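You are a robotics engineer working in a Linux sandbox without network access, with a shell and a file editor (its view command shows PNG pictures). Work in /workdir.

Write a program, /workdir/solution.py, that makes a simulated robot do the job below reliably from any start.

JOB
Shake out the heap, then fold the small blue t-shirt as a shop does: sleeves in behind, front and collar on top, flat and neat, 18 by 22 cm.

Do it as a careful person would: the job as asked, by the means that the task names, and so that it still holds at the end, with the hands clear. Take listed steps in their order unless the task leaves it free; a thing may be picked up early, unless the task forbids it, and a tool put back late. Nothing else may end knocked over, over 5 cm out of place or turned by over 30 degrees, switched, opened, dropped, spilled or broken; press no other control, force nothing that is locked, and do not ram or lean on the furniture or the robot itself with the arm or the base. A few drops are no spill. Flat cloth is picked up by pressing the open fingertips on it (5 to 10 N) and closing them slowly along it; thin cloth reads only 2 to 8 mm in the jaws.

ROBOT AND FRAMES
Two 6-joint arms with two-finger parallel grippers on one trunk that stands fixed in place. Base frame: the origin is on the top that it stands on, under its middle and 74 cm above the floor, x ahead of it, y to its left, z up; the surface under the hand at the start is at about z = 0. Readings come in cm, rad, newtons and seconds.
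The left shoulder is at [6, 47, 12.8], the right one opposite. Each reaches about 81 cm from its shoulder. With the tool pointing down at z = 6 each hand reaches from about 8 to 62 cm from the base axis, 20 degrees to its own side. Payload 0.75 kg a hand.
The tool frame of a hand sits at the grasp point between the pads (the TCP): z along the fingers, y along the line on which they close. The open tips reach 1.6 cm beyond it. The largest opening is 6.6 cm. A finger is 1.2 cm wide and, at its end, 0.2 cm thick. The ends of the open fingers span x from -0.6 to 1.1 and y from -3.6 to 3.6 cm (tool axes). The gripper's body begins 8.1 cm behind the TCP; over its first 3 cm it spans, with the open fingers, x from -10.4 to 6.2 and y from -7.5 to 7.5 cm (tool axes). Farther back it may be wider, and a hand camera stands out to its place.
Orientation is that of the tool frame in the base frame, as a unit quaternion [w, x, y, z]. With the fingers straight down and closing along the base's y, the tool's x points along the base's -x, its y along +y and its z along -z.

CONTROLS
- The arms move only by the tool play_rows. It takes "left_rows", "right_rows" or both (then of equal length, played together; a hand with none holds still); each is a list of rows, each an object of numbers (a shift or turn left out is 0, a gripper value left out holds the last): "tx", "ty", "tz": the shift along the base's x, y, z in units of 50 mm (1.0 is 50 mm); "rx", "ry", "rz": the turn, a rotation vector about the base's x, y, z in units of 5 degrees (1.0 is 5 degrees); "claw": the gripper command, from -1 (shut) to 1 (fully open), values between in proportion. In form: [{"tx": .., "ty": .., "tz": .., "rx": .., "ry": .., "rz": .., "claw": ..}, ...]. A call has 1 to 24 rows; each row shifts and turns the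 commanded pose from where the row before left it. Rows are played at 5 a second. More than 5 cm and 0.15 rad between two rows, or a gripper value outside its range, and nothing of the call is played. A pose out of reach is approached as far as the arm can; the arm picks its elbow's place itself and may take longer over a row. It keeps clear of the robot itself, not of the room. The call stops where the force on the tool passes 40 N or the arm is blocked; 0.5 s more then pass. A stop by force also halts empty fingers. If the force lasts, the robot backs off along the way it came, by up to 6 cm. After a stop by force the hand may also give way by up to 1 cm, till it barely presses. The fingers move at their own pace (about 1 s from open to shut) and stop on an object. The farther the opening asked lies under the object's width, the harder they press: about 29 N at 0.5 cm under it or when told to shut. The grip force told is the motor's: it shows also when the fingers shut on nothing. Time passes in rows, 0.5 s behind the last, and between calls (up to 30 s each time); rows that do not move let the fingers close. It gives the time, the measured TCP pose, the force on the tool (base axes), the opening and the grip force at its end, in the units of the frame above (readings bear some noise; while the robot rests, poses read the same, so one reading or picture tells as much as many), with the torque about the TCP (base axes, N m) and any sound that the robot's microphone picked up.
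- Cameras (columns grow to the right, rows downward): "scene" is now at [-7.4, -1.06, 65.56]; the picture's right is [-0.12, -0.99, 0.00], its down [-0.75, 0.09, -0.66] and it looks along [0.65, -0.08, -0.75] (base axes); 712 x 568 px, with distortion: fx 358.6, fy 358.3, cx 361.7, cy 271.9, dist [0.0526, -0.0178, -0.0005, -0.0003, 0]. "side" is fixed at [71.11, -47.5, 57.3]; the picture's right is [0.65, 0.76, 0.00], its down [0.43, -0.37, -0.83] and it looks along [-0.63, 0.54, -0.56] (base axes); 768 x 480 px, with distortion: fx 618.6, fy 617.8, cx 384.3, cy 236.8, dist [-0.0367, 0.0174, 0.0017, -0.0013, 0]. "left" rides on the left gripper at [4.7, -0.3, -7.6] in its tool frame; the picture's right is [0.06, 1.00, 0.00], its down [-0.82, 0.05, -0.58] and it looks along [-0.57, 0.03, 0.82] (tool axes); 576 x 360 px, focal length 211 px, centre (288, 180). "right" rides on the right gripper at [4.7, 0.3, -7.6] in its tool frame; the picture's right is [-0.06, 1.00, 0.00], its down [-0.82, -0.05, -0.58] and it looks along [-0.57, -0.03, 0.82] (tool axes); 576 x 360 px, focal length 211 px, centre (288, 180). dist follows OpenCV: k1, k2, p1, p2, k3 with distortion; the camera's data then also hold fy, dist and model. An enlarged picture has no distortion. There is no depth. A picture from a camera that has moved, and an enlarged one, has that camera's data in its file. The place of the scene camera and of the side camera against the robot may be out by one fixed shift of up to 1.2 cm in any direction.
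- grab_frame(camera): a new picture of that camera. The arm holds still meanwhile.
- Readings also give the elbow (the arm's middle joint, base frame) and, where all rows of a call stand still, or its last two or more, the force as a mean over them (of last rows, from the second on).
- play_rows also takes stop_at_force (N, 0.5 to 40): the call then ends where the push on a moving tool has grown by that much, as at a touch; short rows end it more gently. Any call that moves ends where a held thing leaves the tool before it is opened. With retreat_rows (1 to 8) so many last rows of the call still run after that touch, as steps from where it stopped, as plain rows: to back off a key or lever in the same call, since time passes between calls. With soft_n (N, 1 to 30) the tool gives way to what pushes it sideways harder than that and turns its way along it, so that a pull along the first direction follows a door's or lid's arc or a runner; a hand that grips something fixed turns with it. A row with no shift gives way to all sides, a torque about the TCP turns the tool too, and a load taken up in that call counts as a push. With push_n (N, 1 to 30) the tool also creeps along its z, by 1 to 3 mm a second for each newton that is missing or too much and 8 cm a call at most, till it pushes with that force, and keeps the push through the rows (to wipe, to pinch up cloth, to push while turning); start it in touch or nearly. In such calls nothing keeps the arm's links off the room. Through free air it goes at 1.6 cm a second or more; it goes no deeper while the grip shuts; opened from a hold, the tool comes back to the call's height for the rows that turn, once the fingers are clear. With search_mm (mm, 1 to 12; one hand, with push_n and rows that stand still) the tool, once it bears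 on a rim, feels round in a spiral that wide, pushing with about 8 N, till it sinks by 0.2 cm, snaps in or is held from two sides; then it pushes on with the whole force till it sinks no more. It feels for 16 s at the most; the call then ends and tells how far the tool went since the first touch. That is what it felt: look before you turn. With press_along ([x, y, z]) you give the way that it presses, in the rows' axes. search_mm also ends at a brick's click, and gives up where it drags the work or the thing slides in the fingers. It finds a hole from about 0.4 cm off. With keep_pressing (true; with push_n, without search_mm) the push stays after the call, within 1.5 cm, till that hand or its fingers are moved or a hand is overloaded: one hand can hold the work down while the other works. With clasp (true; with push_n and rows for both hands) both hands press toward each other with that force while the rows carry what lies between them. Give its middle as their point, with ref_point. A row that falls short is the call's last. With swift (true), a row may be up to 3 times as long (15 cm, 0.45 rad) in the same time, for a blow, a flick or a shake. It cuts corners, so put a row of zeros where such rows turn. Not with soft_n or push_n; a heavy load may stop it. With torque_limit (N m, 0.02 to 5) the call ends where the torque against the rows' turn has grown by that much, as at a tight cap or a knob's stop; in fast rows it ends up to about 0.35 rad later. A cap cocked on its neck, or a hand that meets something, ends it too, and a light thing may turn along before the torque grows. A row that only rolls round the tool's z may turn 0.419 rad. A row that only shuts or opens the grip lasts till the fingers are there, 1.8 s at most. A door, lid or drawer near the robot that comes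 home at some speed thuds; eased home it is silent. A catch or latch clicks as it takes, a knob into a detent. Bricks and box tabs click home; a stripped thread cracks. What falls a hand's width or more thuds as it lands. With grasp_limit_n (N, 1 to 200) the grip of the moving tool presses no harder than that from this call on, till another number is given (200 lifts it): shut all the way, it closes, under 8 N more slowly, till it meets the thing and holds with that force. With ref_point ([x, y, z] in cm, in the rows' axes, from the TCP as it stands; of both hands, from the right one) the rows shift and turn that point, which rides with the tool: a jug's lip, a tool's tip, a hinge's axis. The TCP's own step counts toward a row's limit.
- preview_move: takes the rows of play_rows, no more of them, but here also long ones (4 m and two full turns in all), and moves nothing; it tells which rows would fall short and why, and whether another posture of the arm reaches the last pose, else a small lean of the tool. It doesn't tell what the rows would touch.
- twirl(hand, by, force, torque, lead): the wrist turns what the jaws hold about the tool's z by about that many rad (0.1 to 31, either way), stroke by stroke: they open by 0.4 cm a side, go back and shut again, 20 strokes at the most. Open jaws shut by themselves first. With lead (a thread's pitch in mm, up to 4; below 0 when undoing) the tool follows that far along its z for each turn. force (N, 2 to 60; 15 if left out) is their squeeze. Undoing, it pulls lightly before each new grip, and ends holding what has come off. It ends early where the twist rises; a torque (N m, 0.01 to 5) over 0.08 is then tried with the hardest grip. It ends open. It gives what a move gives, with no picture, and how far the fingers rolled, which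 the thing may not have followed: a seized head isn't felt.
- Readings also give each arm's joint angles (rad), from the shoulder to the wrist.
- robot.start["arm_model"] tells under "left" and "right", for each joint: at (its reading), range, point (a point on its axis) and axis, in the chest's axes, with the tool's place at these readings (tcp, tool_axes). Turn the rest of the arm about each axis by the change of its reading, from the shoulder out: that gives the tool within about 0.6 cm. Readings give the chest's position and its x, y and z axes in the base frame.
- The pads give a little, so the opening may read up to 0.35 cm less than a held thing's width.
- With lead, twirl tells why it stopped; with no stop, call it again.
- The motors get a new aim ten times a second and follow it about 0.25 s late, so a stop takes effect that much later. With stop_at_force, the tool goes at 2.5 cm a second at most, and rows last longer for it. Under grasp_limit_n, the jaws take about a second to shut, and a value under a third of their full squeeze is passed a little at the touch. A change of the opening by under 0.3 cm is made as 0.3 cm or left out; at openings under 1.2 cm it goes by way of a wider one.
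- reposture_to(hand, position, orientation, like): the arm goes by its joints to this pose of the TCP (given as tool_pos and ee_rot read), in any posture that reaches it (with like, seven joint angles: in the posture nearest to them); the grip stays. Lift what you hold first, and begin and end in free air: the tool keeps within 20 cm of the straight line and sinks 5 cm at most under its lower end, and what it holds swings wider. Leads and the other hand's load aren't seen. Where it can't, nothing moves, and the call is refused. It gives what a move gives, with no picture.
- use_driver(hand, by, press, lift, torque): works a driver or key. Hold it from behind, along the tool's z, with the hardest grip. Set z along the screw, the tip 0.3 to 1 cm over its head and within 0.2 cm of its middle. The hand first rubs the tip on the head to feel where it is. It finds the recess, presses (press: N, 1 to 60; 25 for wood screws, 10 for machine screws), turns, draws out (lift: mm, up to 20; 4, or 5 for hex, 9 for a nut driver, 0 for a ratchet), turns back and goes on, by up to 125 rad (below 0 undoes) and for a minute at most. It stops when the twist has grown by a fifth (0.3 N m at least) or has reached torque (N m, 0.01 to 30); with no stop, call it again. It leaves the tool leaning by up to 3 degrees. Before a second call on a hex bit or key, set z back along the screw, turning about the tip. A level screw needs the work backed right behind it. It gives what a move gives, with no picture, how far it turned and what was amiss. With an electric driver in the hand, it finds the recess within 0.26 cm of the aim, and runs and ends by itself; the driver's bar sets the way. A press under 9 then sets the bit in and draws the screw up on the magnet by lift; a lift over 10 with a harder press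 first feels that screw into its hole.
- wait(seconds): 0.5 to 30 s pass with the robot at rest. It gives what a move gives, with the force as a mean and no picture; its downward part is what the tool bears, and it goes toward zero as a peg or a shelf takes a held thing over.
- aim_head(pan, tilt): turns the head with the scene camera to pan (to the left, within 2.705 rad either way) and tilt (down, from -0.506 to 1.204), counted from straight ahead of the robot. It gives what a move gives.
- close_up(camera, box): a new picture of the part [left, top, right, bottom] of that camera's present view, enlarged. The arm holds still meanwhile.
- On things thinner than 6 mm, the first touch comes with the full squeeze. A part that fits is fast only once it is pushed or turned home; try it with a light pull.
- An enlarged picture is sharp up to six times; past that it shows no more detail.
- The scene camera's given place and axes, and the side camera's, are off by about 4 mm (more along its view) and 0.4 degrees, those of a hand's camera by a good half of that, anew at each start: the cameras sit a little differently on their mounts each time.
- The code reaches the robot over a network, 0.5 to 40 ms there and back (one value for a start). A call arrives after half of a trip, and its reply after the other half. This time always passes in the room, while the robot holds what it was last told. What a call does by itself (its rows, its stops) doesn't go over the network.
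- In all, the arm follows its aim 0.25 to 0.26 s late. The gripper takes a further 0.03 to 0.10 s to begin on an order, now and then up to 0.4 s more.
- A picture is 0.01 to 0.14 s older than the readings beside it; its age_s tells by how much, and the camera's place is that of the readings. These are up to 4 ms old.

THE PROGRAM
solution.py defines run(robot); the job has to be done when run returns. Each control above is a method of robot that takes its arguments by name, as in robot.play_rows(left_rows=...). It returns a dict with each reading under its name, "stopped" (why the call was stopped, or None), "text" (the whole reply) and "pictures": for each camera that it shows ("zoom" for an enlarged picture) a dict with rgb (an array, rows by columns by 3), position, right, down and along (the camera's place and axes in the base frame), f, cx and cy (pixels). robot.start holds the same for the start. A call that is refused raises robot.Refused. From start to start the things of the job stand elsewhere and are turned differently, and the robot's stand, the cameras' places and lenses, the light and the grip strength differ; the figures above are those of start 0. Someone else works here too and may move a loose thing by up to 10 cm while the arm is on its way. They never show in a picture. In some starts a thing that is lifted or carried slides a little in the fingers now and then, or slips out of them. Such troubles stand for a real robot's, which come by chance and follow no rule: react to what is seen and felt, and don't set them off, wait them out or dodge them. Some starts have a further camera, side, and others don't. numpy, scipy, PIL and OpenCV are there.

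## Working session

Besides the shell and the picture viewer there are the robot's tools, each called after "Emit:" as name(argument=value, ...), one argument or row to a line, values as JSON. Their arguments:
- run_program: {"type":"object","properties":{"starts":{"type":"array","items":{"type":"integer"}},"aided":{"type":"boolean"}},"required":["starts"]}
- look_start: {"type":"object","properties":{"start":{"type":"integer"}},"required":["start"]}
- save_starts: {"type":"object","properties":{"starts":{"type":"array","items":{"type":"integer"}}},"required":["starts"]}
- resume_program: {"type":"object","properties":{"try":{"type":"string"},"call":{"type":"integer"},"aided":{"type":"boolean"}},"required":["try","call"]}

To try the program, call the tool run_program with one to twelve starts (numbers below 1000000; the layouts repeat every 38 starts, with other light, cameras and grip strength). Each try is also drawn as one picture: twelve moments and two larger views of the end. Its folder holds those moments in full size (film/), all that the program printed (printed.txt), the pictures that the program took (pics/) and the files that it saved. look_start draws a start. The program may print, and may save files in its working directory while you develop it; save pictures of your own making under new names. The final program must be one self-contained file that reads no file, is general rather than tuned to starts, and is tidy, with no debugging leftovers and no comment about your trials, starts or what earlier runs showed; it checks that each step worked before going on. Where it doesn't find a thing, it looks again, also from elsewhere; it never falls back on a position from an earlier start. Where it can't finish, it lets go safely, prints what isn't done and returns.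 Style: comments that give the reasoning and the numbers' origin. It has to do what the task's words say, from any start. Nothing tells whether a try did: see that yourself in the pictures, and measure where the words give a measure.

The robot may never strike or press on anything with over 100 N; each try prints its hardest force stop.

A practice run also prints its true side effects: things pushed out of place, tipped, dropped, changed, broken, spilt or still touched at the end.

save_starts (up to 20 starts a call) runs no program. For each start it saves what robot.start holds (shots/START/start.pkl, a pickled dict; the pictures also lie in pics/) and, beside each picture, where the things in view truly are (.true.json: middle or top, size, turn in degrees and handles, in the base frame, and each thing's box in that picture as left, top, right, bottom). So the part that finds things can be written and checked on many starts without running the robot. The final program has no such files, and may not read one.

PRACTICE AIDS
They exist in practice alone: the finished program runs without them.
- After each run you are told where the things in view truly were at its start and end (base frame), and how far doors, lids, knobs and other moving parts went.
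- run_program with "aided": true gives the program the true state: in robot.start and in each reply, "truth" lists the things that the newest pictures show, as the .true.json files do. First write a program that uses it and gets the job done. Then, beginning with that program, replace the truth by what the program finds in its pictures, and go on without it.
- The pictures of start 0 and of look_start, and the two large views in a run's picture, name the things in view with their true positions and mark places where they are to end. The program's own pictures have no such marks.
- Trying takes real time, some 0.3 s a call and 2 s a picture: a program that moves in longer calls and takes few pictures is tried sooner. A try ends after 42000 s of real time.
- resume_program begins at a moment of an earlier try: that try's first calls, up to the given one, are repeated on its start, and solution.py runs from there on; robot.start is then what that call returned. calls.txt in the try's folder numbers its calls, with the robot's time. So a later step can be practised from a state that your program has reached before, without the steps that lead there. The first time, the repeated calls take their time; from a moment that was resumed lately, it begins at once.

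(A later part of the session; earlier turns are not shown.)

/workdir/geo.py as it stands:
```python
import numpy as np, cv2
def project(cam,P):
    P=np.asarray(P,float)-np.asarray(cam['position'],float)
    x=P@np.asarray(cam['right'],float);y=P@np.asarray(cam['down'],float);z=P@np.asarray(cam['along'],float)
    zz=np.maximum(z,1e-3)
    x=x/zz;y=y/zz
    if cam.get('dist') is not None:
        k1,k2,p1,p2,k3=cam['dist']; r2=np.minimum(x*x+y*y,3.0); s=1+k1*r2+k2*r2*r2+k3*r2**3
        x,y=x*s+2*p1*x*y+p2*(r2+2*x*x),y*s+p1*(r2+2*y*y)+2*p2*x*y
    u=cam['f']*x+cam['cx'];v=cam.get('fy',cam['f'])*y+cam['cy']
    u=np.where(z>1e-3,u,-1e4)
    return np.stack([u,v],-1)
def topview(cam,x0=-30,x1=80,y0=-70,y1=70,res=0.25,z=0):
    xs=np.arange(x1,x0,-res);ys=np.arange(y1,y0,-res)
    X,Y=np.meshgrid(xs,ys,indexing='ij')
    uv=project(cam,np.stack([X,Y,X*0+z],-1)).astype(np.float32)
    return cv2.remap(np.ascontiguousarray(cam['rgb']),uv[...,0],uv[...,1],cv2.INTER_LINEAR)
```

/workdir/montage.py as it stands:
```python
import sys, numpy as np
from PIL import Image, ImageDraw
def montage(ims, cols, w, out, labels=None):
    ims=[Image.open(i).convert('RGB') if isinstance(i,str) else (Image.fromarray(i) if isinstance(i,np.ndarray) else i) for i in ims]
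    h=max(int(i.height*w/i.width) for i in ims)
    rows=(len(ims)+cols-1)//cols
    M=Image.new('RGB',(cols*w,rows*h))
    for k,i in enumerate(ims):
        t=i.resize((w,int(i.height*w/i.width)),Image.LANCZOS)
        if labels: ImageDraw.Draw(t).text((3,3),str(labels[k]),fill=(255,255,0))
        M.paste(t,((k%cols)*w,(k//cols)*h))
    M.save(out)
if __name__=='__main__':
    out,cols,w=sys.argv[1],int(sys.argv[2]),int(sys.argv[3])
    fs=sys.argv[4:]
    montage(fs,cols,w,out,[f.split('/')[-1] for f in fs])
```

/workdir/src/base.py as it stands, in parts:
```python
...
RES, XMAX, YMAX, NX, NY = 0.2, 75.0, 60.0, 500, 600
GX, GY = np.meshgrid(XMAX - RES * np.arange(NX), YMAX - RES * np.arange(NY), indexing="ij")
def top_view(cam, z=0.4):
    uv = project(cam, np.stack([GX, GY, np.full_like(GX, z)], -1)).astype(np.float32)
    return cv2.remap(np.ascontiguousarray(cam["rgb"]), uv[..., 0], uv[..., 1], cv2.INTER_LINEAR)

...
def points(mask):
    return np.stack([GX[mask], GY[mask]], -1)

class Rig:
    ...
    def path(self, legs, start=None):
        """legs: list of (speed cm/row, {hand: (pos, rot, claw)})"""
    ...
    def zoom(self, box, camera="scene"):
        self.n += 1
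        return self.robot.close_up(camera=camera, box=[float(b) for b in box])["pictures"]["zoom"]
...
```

```bash
cd /workdir; ls runs/006_start17/pics | grep png | tr '\n' ' '; python3 -c "
from montage import *
import glob
fs=[]
for s in (7,8,17,4):
    fs+=[f'runs/006_start{s}/pics/'+n for n in ('017_zoom.png','031_zoom.png','036_scene.png','042_zoom.png')]
montage(fs,4,480,'v/a.png')
"; grep -v " pic " runs/006_start17/printed.txt | cut -c1-220
```

```text
000_left.png 000_right.png 000_scene.png 000_side.png 003_scene.png 004_zoom.png 011_scene.png 012_side.png 014_scene.png 015_side.png 019_scene.png 020_zoom.png 028_scene.png 029_side.png 031_scene.png 032_side.png 036_scene.png 037_zoom.png 043_scene.png 044_side.png 049_scene.png 050_zoom.png [1] t=1.2 real=5 park stop=None L [30.63, 42.33, 26.14] cmd[30.0, 42.0, 26.0] F[2.9, 0.5, 2.4] w6.61 g0.0 R [30.05, -41.88, 25.95] cmd[30.0, -42.0, 26.0] F[2.5, -0.4, 1.6] w6.61 g0.0
heap area 287.12000000000006
[5] t=6.0 real=42 descend stop=None L [30.37, 42.22, 26.11] cmd[30.0, 42.0, 26.0] F[2.9, -0.8, 1.5] w6.61 g0.1 R [29.91, -21.71, 1.91] cmd[29.9, -21.6, 1.2] F[-0.7, -1.6, 10.2] w6.57 g0.2
[6] t=8.1 real=123 close stop=None L [30.34, 42.23, 26.1] cmd[30.0, 42.0, 26.0] F[2.8, -1.0, 1.3] w6.61 g0.1 R [30.07, -21.67, 1.83] cmd[29.9, -21.6, 1.2] F[0.7, -0.5, 8.5] w0.3 g33.3
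[7] t=11.9 real=271 lift stop=None L [30.29, 42.24, 26.1] cmd[30.0, 42.0, 26.0] F[2.2, -1.3, -0.3] w6.61 g0.0 R [26.64, 6.37, 53.67] cmd[26.0, 5.0, 56.0] F[2.4, 6.3, 5.9] w0.27 g32.5
[11] t=18.1 real=460 shake stop=None L [30.24, 42.24, 26.11] cmd[30.0, 42.0, 26.0] F[2.6, -0.7, 0.0] w6.61 g0.1 R [26.48, 5.41, 55.47] cmd[26.0, 5.0, 56.0] F[-2.5, -4.4, -7.9] w0.27 g33.1
[14] t=22.2 real=595 lay stop=None L [30.22, 42.24, 26.13] cmd[30.0, 42.0, 26.0] F[1.4, -0.1, -0.5] w6.61 g0.1 R [23.59, -29.8, 6.91] cmd[24.0, -30.0, 7.0] F[3.0, 2.4, -0.2] w0.27 g32.3
laid area 666.7200000000001
tip [28.6 11.4] length 41.673460379478925
[18] t=27.4 real=769 descend stop=None L [28.33, 9.55, 1.84] cmd[28.3, 9.6, 1.0] F[0.3, -0.2, 14.0] w5.32 g1.0 R [23.55, -30.01, 6.83] cmd[24.0, -30.0, 7.0] F[2.5, 2.5, -0.4] w0.27 g33.0
[19] t=29.7 real=839 close stop=None L [27.96, 9.31, 1.88] cmd[28.3, 9.6, 1.0] F[-2.5, 0.2, 13.1] w0.42 g33.3 R [23.54, -30.02, 6.82] cmd[24.0, -30.0, 7.0] F[1.7, 2.2, -0.1] w0.27 g33.0
[20] t=32.6 real=939 release stop=None L [27.98, 9.31, 1.88] cmd[28.3, 9.6, 1.0] F[-2.7, 0.7, 12.4] w0.42 g33.0 R [29.66, -41.87, 25.87] cmd[30.0, -42.0, 26.0] F[-2.7, -1.1, -2.2] w6.61 g0.1
[21] t=36.1 real=1057 lift stop=None L [26.6, -6.22, 53.92] cmd[26.0, -5.0, 56.0] F[-1.5, 1.7, -4.5] w0.38 g33.4 R [29.76, -41.96, 25.99] cmd[30.0, -42.0, 26.0] F[-3.0, 0.5, -1.7] w6.61 g0.0
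[25] t=41.6 real=1214 shake stop=None L [26.0, -5.36, 55.48] cmd[26.0, -5.0, 56.0] F[-2.6, 6.6, -7.4] w0.38 g32.6 R [29.79, -41.98, 26.07] cmd[30.0, -42.0, 26.0] F[-1.6, -0.1, -1.0] w6.61 g0.0
[28] t=45.7 real=1312 lay stop=None L [23.77, 29.86, 7.14] cmd[24.0, 30.0, 7.0] F[2.5, -2.7, -0.5] w0.38 g32.7 R [29.81, -41.99, 26.09] cmd[30.0, -42.0, 26.0] F[-1.6, -0.3, 0.1] w6.61 g0.1
laid area 515.3600000000001
tip [ 27.2 -14.6] length 44.76237817632125
[32] t=50.0 real=1422 descend stop=None L [23.73, 30.08, 7.06] cmd[24.0, 30.0, 7.0] F[1.8, -3.0, 0.3] w0.38 g33.0 R [27.87, -12.91, 1.69] cmd[27.9, -12.9, 1.0] F[0.9, -0.9, 13.1] w5.28 g0.1
[33] t=51.5 real=1459 close stop=None L [23.7, 30.09, 7.06] cmd[24.0, 30.0, 7.0] F[2.3, -3.1, -0.1] w0.38 g32.9 R [27.43, -12.49, 1.72] cmd[27.9, -12.9, 1.0] F[-3.4, 1.6, 12.0] w0.27 g32.8
[34] t=54.3 real=1518 lift both stop=None L [30.18, 19.6, 45.18] cmd[30.0, 19.5, 45.0] F[-2.3, 3.3, -6.3] w0.38 g32.8 R [29.77, -19.3, 44.82] cmd[30.0, -19.5, 45.0] F[-2.5, -3.4, -6.0] w0.27 g32.8
[38] t=58.7 real=1669 lay both stop=None L [14.17, 19.64, 4.93] cmd[14.0, 19.5, 4.0] F[1.1, -0.3, 1.8] w0.38 g33.1 R [14.08, -19.37, 4.61] cmd[14.0, -19.5, 4.0] F[0.0, 0.7, 2.1] w0.27 g33.1
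[39] t=62.4 real=1732 release stop=None L [29.73, 41.97, 26.05] cmd[30.0, 42.0, 26.0] F[-2.4, 0.3, -3.4] w6.61 g0.1 R [29.58, -42.0, 25.89] cmd[30.0, -42.0, 26.0] F[-1.4, -1.5, -2.4] w6.61 g0.0
end area 874.4800000000001Traceback (most recent call last):
  File "<string>", line 7, in <module>
    montage(fs,4,480,'v/a.png')
    ~~~~~~~^^^^^^^^^^^^^^^^^^^^
  File "/workdir/montage.py", line 4, in montage
    ims=[Image.open(i).convert('RGB') if isinstance(i,str) else (Image.fromarray(i) if isinstance(i,np.ndarray) else i) for i in ims]
         ~~~~~~~~~~^^^
    fp = builtins.open(filename, "rb")
FileNotFoundError: [Errno 2] No such file or directory: 'runs/006_start7/pics/017_zoom.png'
```

View /workdir/v/a.png

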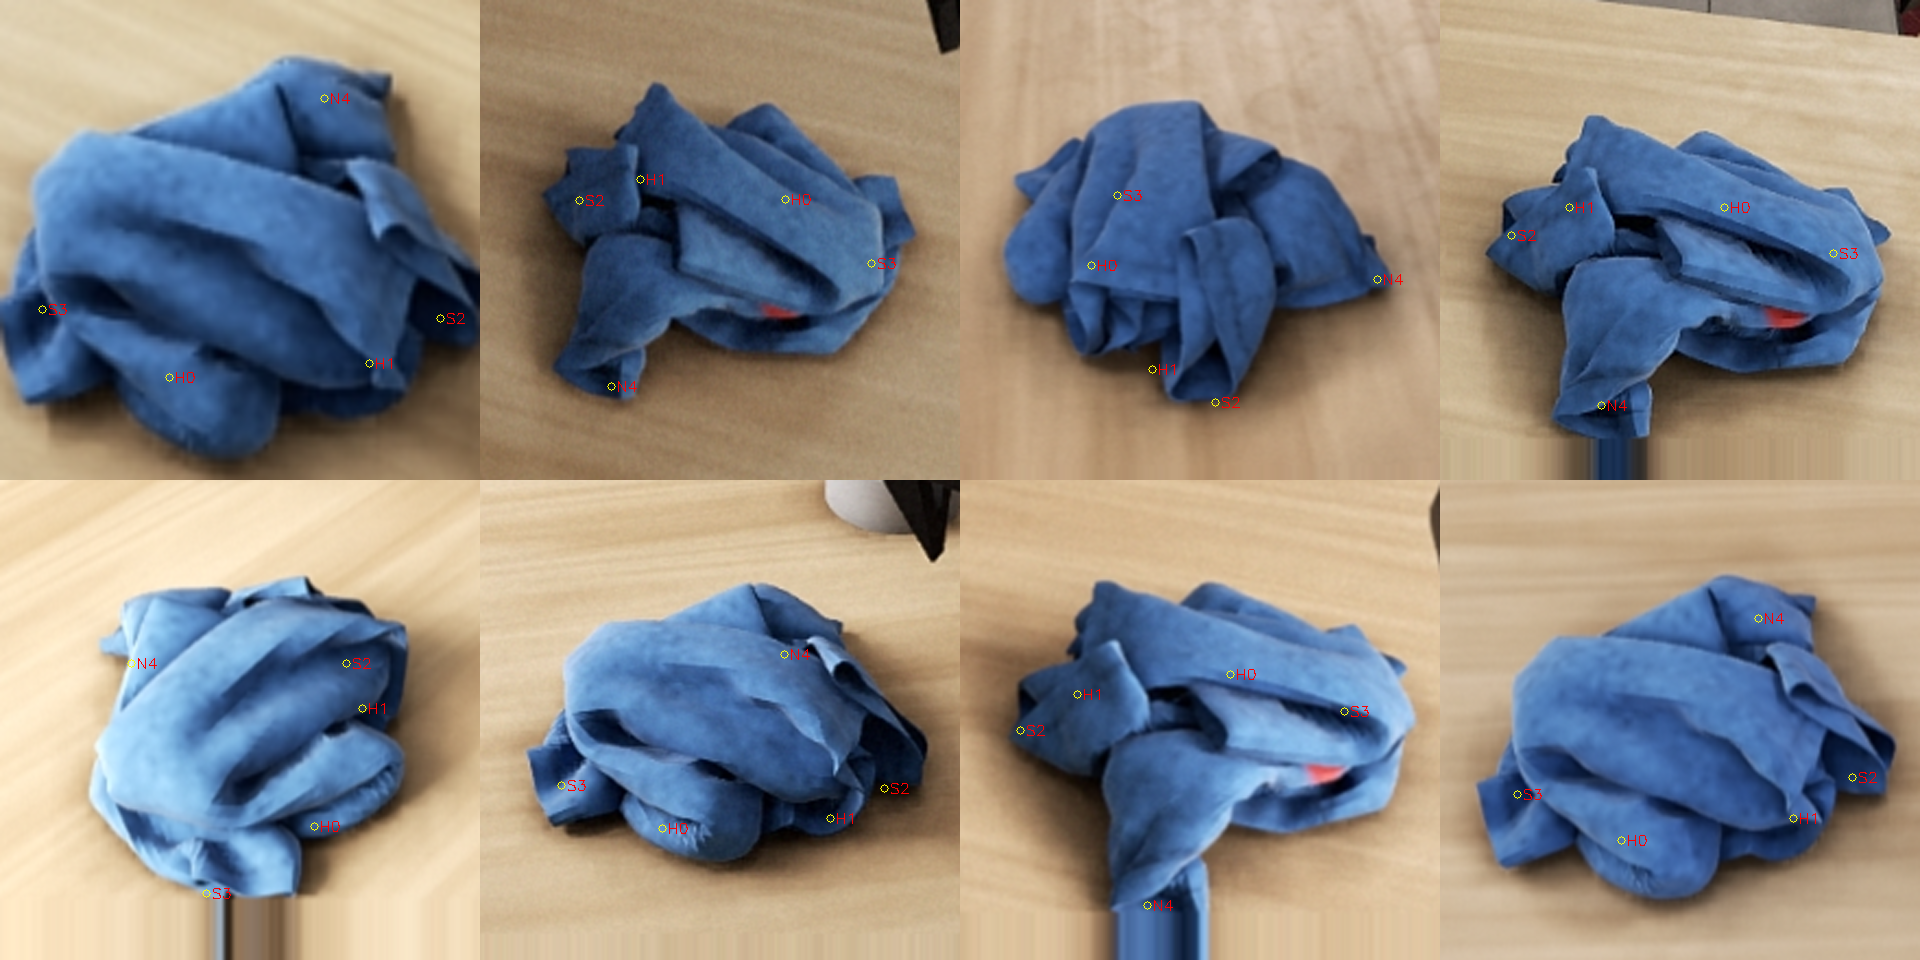

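```bash
cd /workdir; python3 -c "
from montage import *
import glob
fs=[]
for s in (7,8,17,4):
    z=sorted(glob.glob(f'runs/006_start{s}/pics/*zoom.png')); sc=sorted(glob.glob(f'runs/006_start{s}/pics/*scene.png'))
    fs+=[z[1],z[2],sc[-2],z[3]]
montage(fs,4,480,'v/a.png')
"
```

```text
(no output)
```

View /workdir/v/a.png

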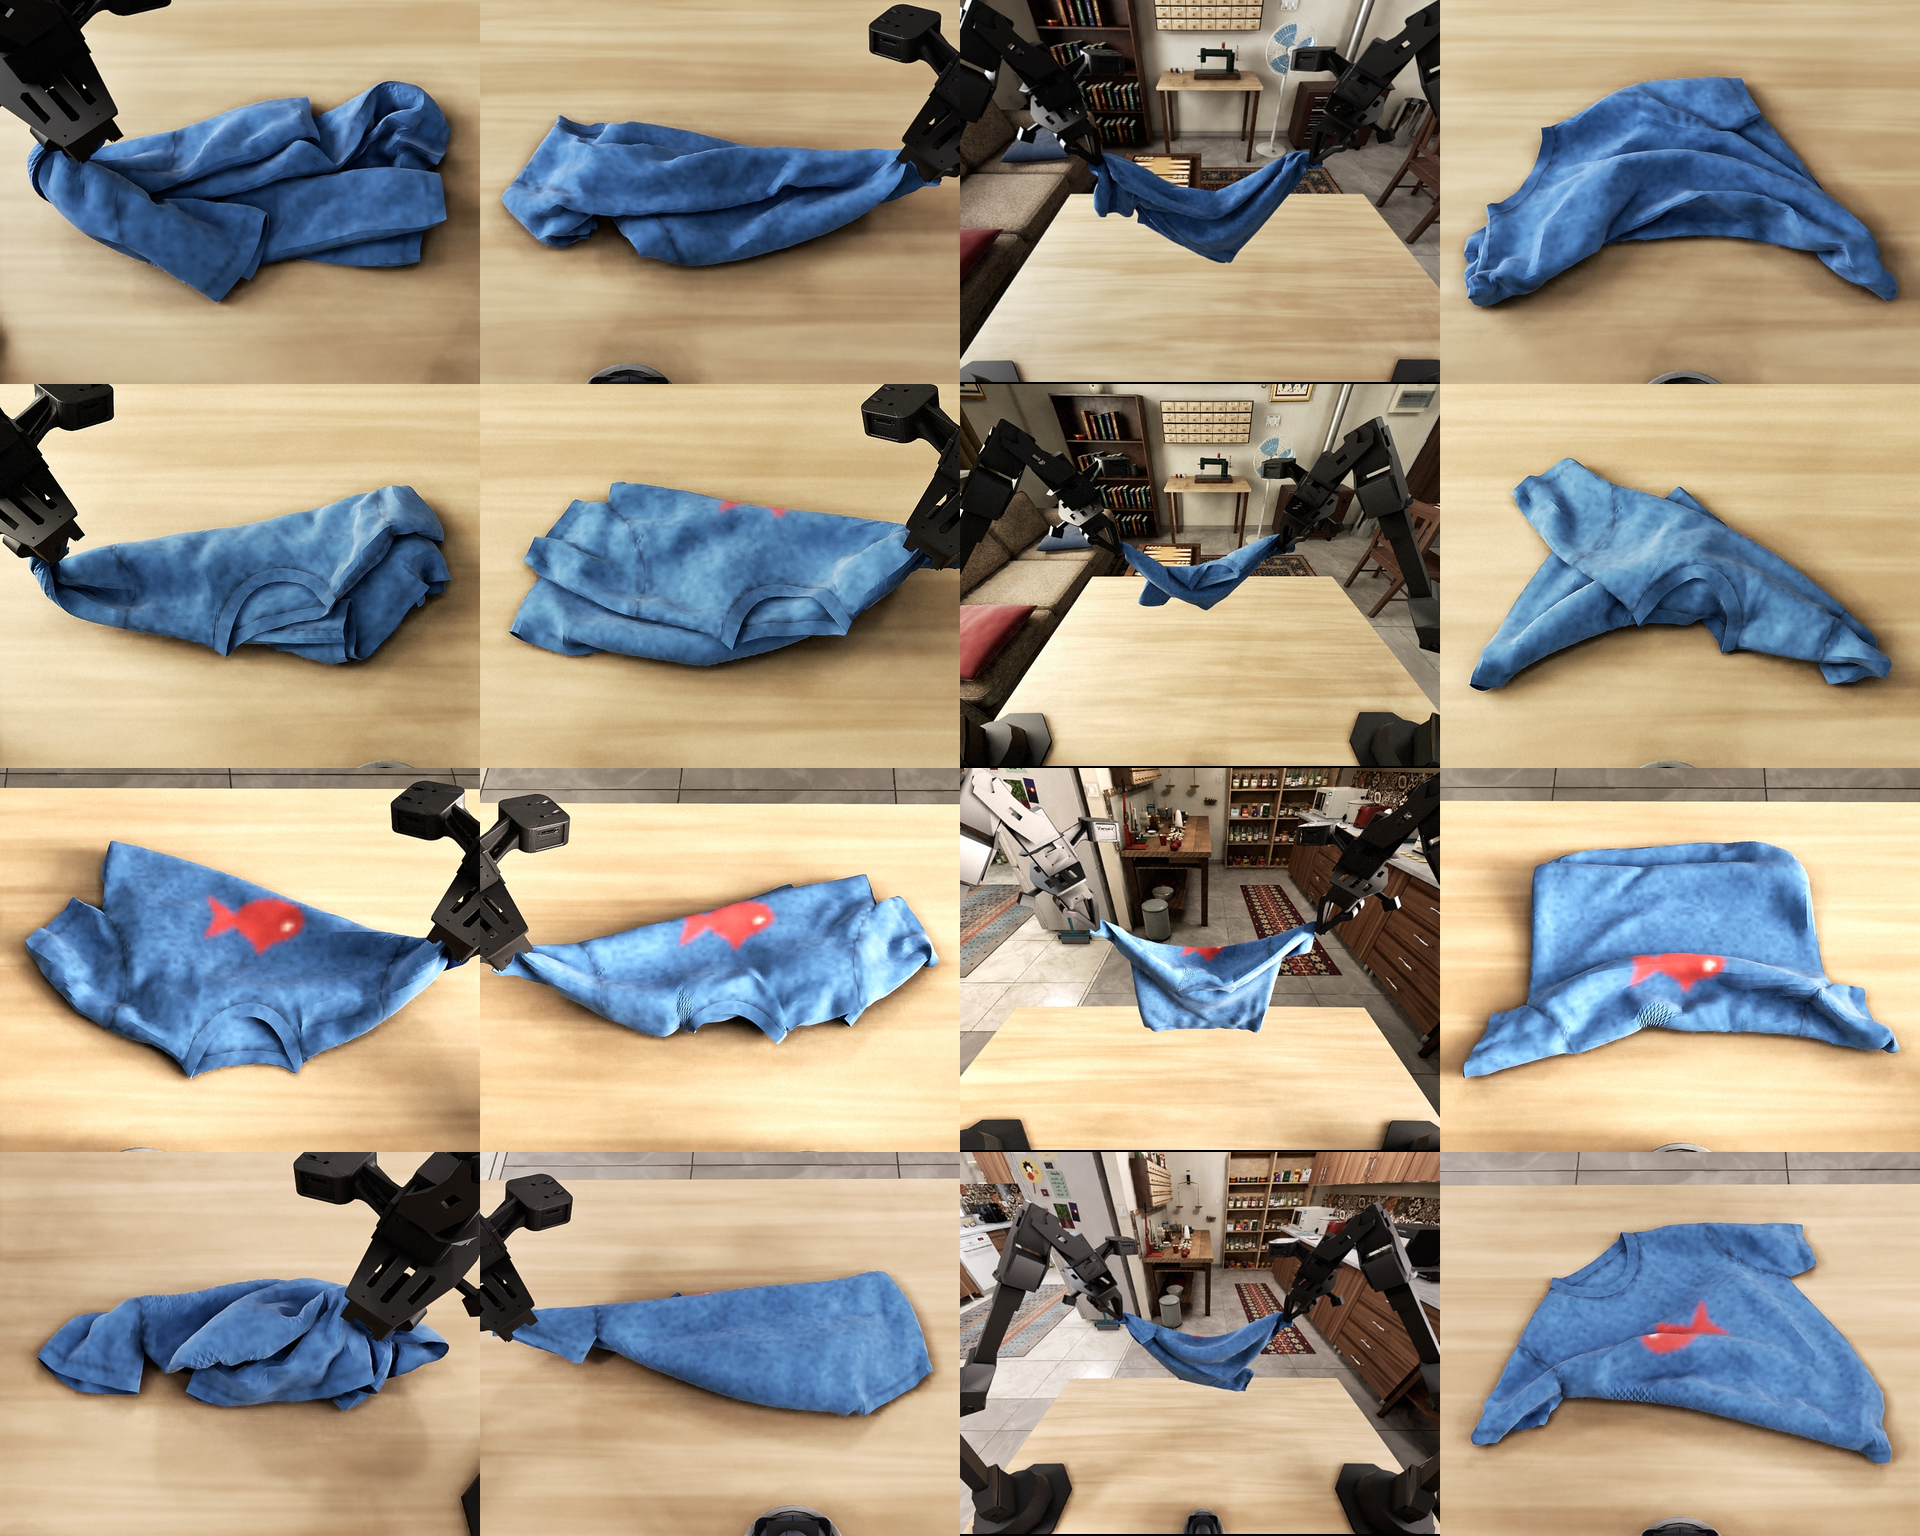

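```bash
cd /workdir; cat > tools.py <<'E'
import json,glob,re,ast,numpy as np,cv2
from PIL import Image
from montage import montage
from geo import project
def load(png):
    c=json.load(open(png[:-4]+'.json')); c['rgb']=np.array(Image.open(png).convert('RGB')); return c
def tv(cam,x0=5,x1=48,y0=-30,y1=30,res=0.0625,z=0.5,grid=5,marks=None):
    xs=np.arange(x1,x0,-res);ys=np.arange(y1,y0,-res)
    X,Y=np.meshgrid(xs,ys,indexing='ij')
    uv=project(cam,np.stack([X,Y,X*0+z],-1)).astype(np.float32)
    T=cv2.remap(np.ascontiguousarray(cam['rgb']),uv[...,0],uv[...,1],cv2.INTER_CUBIC)
    px=lambda p:(int(round((y1-p[1])/res)),int(round((x1-p[0])/res)))
    if grid:
        for x in np.arange(np.ceil(x0/grid)*grid,x1,grid):
            cv2.putText(T,str(int(x)),px((x,y1)),0,0.4,(0,0,0),1)
            for y in np.arange(np.ceil(y0/grid)*grid,y1,grid): cv2.drawMarker(T,px((x,y)),(0,255,0),0,5)
        for y in np.arange(np.ceil(y0/grid)*grid,y1,grid): cv2.putText(T,str(int(y)),px((x0+.3,y)),0,0.4,(0,0,0),1)
    for k,p in enumerate(marks or []):
        cv2.circle(T,px(p),4,(255,255,0),1); cv2.putText(T,'HHSSN'[k%5],(px(p)[0]+5,px(p)[1]),0,0.5,(255,255,0),1)
    return T
def truths(run):
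    out=[]
    for l in open(run+'/printed.txt'):
        if ' pic scene' in l: out.append(ast.literal_eval(l[l.index('[{'):])[0])
    return out
def pics(run,kind): return sorted(glob.glob(f'{run}/pics/*_{kind}.png'))
E
python3 -c "
from tools import *
ims=[]
for s,k,t in ((17,1,3),(17,3,-1),(4,3,-1),(8,3,-1)):
    r=f'runs/006_start{s}'; T=truths(r)[t]; print(T)
    ims.append(tv(load(pics(r,'zoom')[k]),marks=T['own_corners']+[T['neck']]))
montage(ims,2,960,'v/a.png')
"
```

```text
{'name': 'small blue t-shirt', 'centre': [25.7, -9.0, 1.7], 'corners': [[27.0, 11.9, 0.9], [13.2, -15.1, 0.3], [22.7, -31.4, 5.8], [40.2, 3.3, 1.7]], 'top_z': 8.2, 'own_corners': [[16.9, -3.7, 1.5], [28.8, -1.5, 0.2], [26.1, 11.1, 0.1], [24.4, -29.7, 5.0]], 'lies_open': 0.46, 'neck': [14.1, -9.9, 0.2]}
{'name': 'small blue t-shirt', 'centre': [26.1, 0.5, 1.1], 'corners': [[38.7, 16.3, 0.6], [12.1, 21.5, 1.4], [15.2, -22.2, 1.3], [39.9, -13.1, 1.7]], 'top_z': 4.0, 'own_corners': [[37.6, -13.0, 0.1], [37.7, 16.3, 0.1], [13.8, 21.1, 0.5], [16.0, -20.2, 1.5]], 'lies_open': 0.58, 'neck': [25.2, 0.2, 0.2]}
{'name': 'small blue t-shirt', 'centre': [26.0, -1.8, 0.9], 'corners': [[13.5, 21.5, 1.0], [11.6, -21.4, 0.9], [42.1, -15.1, 1.0], [34.6, 15.3, 0.6]], 'top_z': 4.1, 'own_corners': [[33.8, -8.3, 0.2], [14.1, -19.3, 1.1], [39.8, -13.3, 0.1], [14.0, 21.1, 1.2]], 'lies_open': 0.6, 'neck': [37.3, 10.7, 0.2]}
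{'name': 'small blue t-shirt', 'centre': [24.0, -1.1, 1.5], 'corners': [[13.2, -19.9, 2.1], [21.3, -16.5, 1.5], [35.2, 17.1, 0.5], [12.7, 18.2, 0.9]], 'top_z': 5.0, 'own_corners': [[35.5, -1.3, 0.2], [12.7, 18.2, 0.9], [34.2, 15.8, 1.1], [13.7, -16.5, 1.2]], 'lies_open': 0.38, 'neck': [19.5, -2.2, 0.4]}
```

View /workdir/v/a.png

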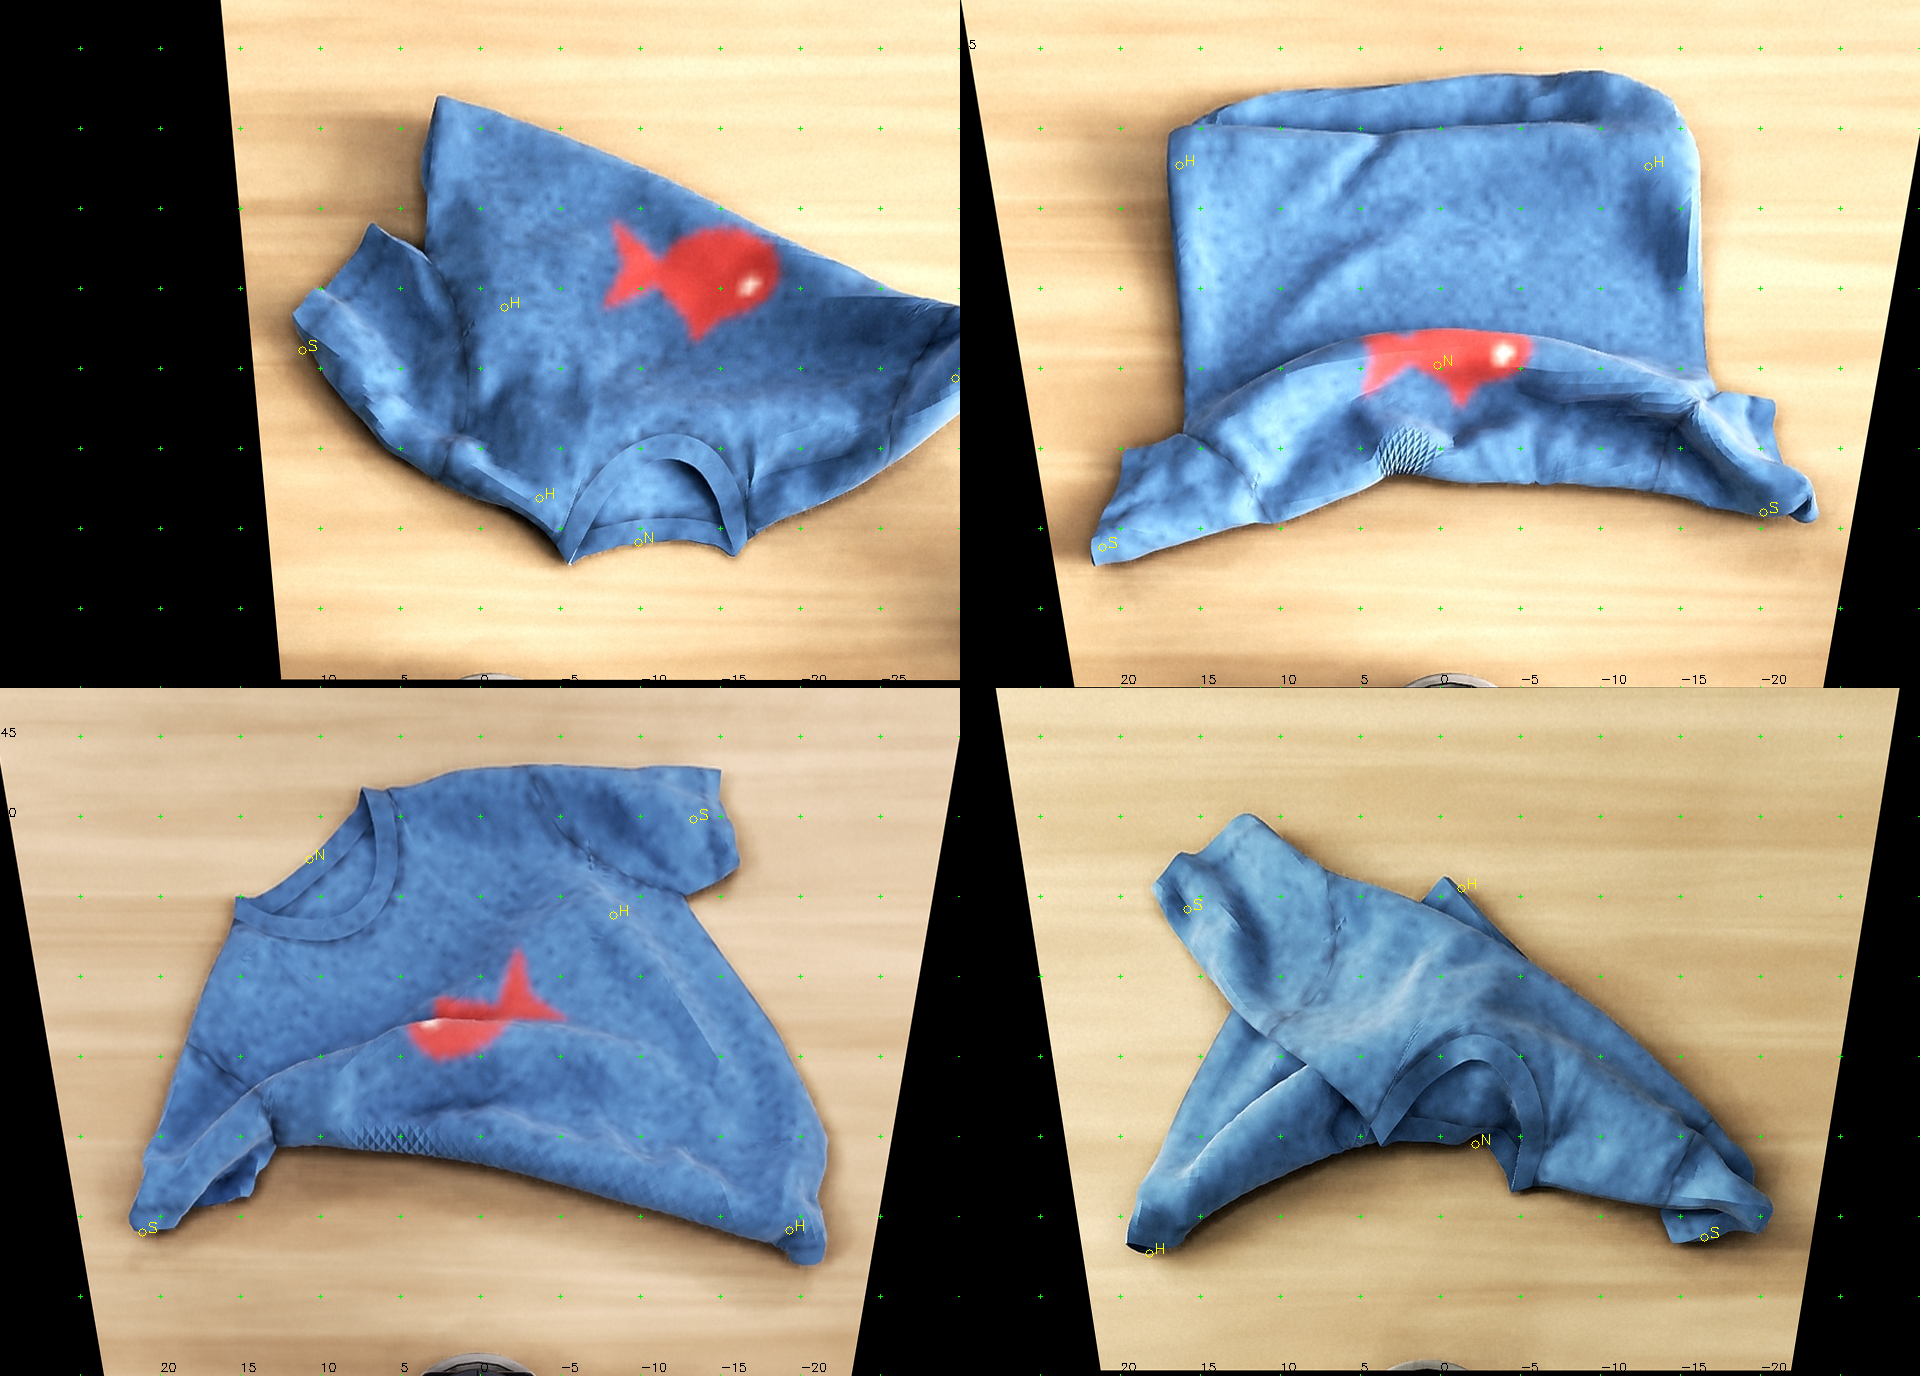

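```bash
cd /workdir; cat > src/table.py <<'E'

def table_outline(cam):
    """Convex outline of the table top (cm), grown from the wood around the camera post."""
    top = cv2.GaussianBlur(top_view(cam, 0.0), (0, 0), 1.5).astype(np.float32)
    r, g, b = top[..., 0], top[..., 1], top[..., 2]
    ring = (np.hypot(GX, GY) > 9) & (np.hypot(GX, GY) < 28) & (GX > 0) & (r > b + 10)
    level = np.median(r[ring])
    warm = (r - b) / (r + 1)
    glare = (g > 235) & (r >= b)
    wood = (r > 0.55 * level) & (g > 0.66 * r) & ((warm > 0.6 * np.median(warm[ring])) | glare)
    wood = ndimage.binary_opening(wood, iterations=6)
    lab, _ = ndimage.label(wood)
    own = lab == np.argmax(np.bincount(lab[ring & wood]))
    hull = cv2.convexHull(points(own).astype(np.float32))
    return cv2.approxPolyDP(hull, 0.7, True)[:, 0].astype(float)
E
cat > /tmp/t.py <<'E'
exec(open('/workdir/src/base.py').read()+open('/workdir/src/table.py').read())
import pickle,sys; sys.path.insert(0,'/workdir')
from montage import montage
ims=[];tabs={}
for i in range(38):
    d=pickle.load(open(f'/workdir/shots/{i}/start.pkl','rb')); cam=d['pictures']['scene']
    P=table_outline(cam); tabs[i]=P
    T=top_view(cam,0); cv2.polylines(T,[np.c_[(YMAX-P[:,1])/RES,(XMAX-P[:,0])/RES].astype(np.int32)],True,(255,0,0),3); ims.append(T)
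    e=np.roll(P,-1,0)-P; L=np.linalg.norm(e,axis=1); n=np.c_[e[:,1],-e[:,0]]/L[:,None]; dd=(n*P).sum(1); n*=np.sign(dd)[:,None]
    print(i,[(round(np.degrees(np.arctan2(a[1],a[0]))),round(abs(b),1)) for a,b,l in zip(n,dd,L) if l>25 and a[0]>0.3])
pickle.dump(tabs,open('/workdir/tabs.pkl','wb'))
montage(ims,8,230,'/workdir/v/a.png',range(38))
E
python3 /tmp/t.py | sed 's/np.float64//g'
```

```text
0 [(45, (46.4))]
1 [(45, (46.9)), (-46, (55.7))]
2 [(0, (41.0))]
3 [(-46, (54.0)), (-2, (68.1))]
4 [(3, (52.6))]
5 [(-44, (54.8)), (45, (45.5))]
6 [(0, (50.5))]
7 [(0, (75.0))]
8 [(0, (75.0))]
9 [(-45, (44.2)), (0, (75.0))]
10 [(-46, (64.2)), (45, (46.2))]
11 [(-45, (55.0)), (45, (44.7))]
12 [(45, (46.2)), (-55, (49.1))]
13 [(-45, (55.0)), (51, (47.8))]
14 [(45, (44.3)), (-45, (55.9))]
15 [(-45, (56.2)), (45, (46.4))]
16 [(45, (44.9))]
17 [(-4, (54.1))]
18 [(-45, (55.8)), (45, (45.5))]
19 [(-16, (1.3)), (45, (46.0))]
20 [(45, (44.8)), (-45, (75.2))]
21 [(34, (53.7)), (60, (51.9)), (-45, (54.5))]
22 [(1, (36.0))]
23 [(0, (50.7))]
24 [(-46, (69.9)), (9, (72.0))]
25 [(45, (46.5)), (-59, (58.9))]
26 [(25, (63.5)), (-57, (55.7))]
27 [(-56, (45.0)), (-37, (54.5)), (0, (75.0))]
28 [(-45, (59.8)), (27, (58.8)), (48, (49.8)), (59, (51.4))]
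29 [(0, (51.7)), (2, (52.4))]
30 [(45, (44.9)), (-45, (54.8))]
31 [(-45, (43.6)), (0, (75.0))]
32 [(-45, (55.1)), (45, (45.0))]
33 [(-46, (55.2)), (40, (50.1))]
34 [(0, (47.1))]
35 [(0, (50.1))]
36 [(-45, (70.3)), (45, (45.7))]
37 [(0, (39.6))]
```

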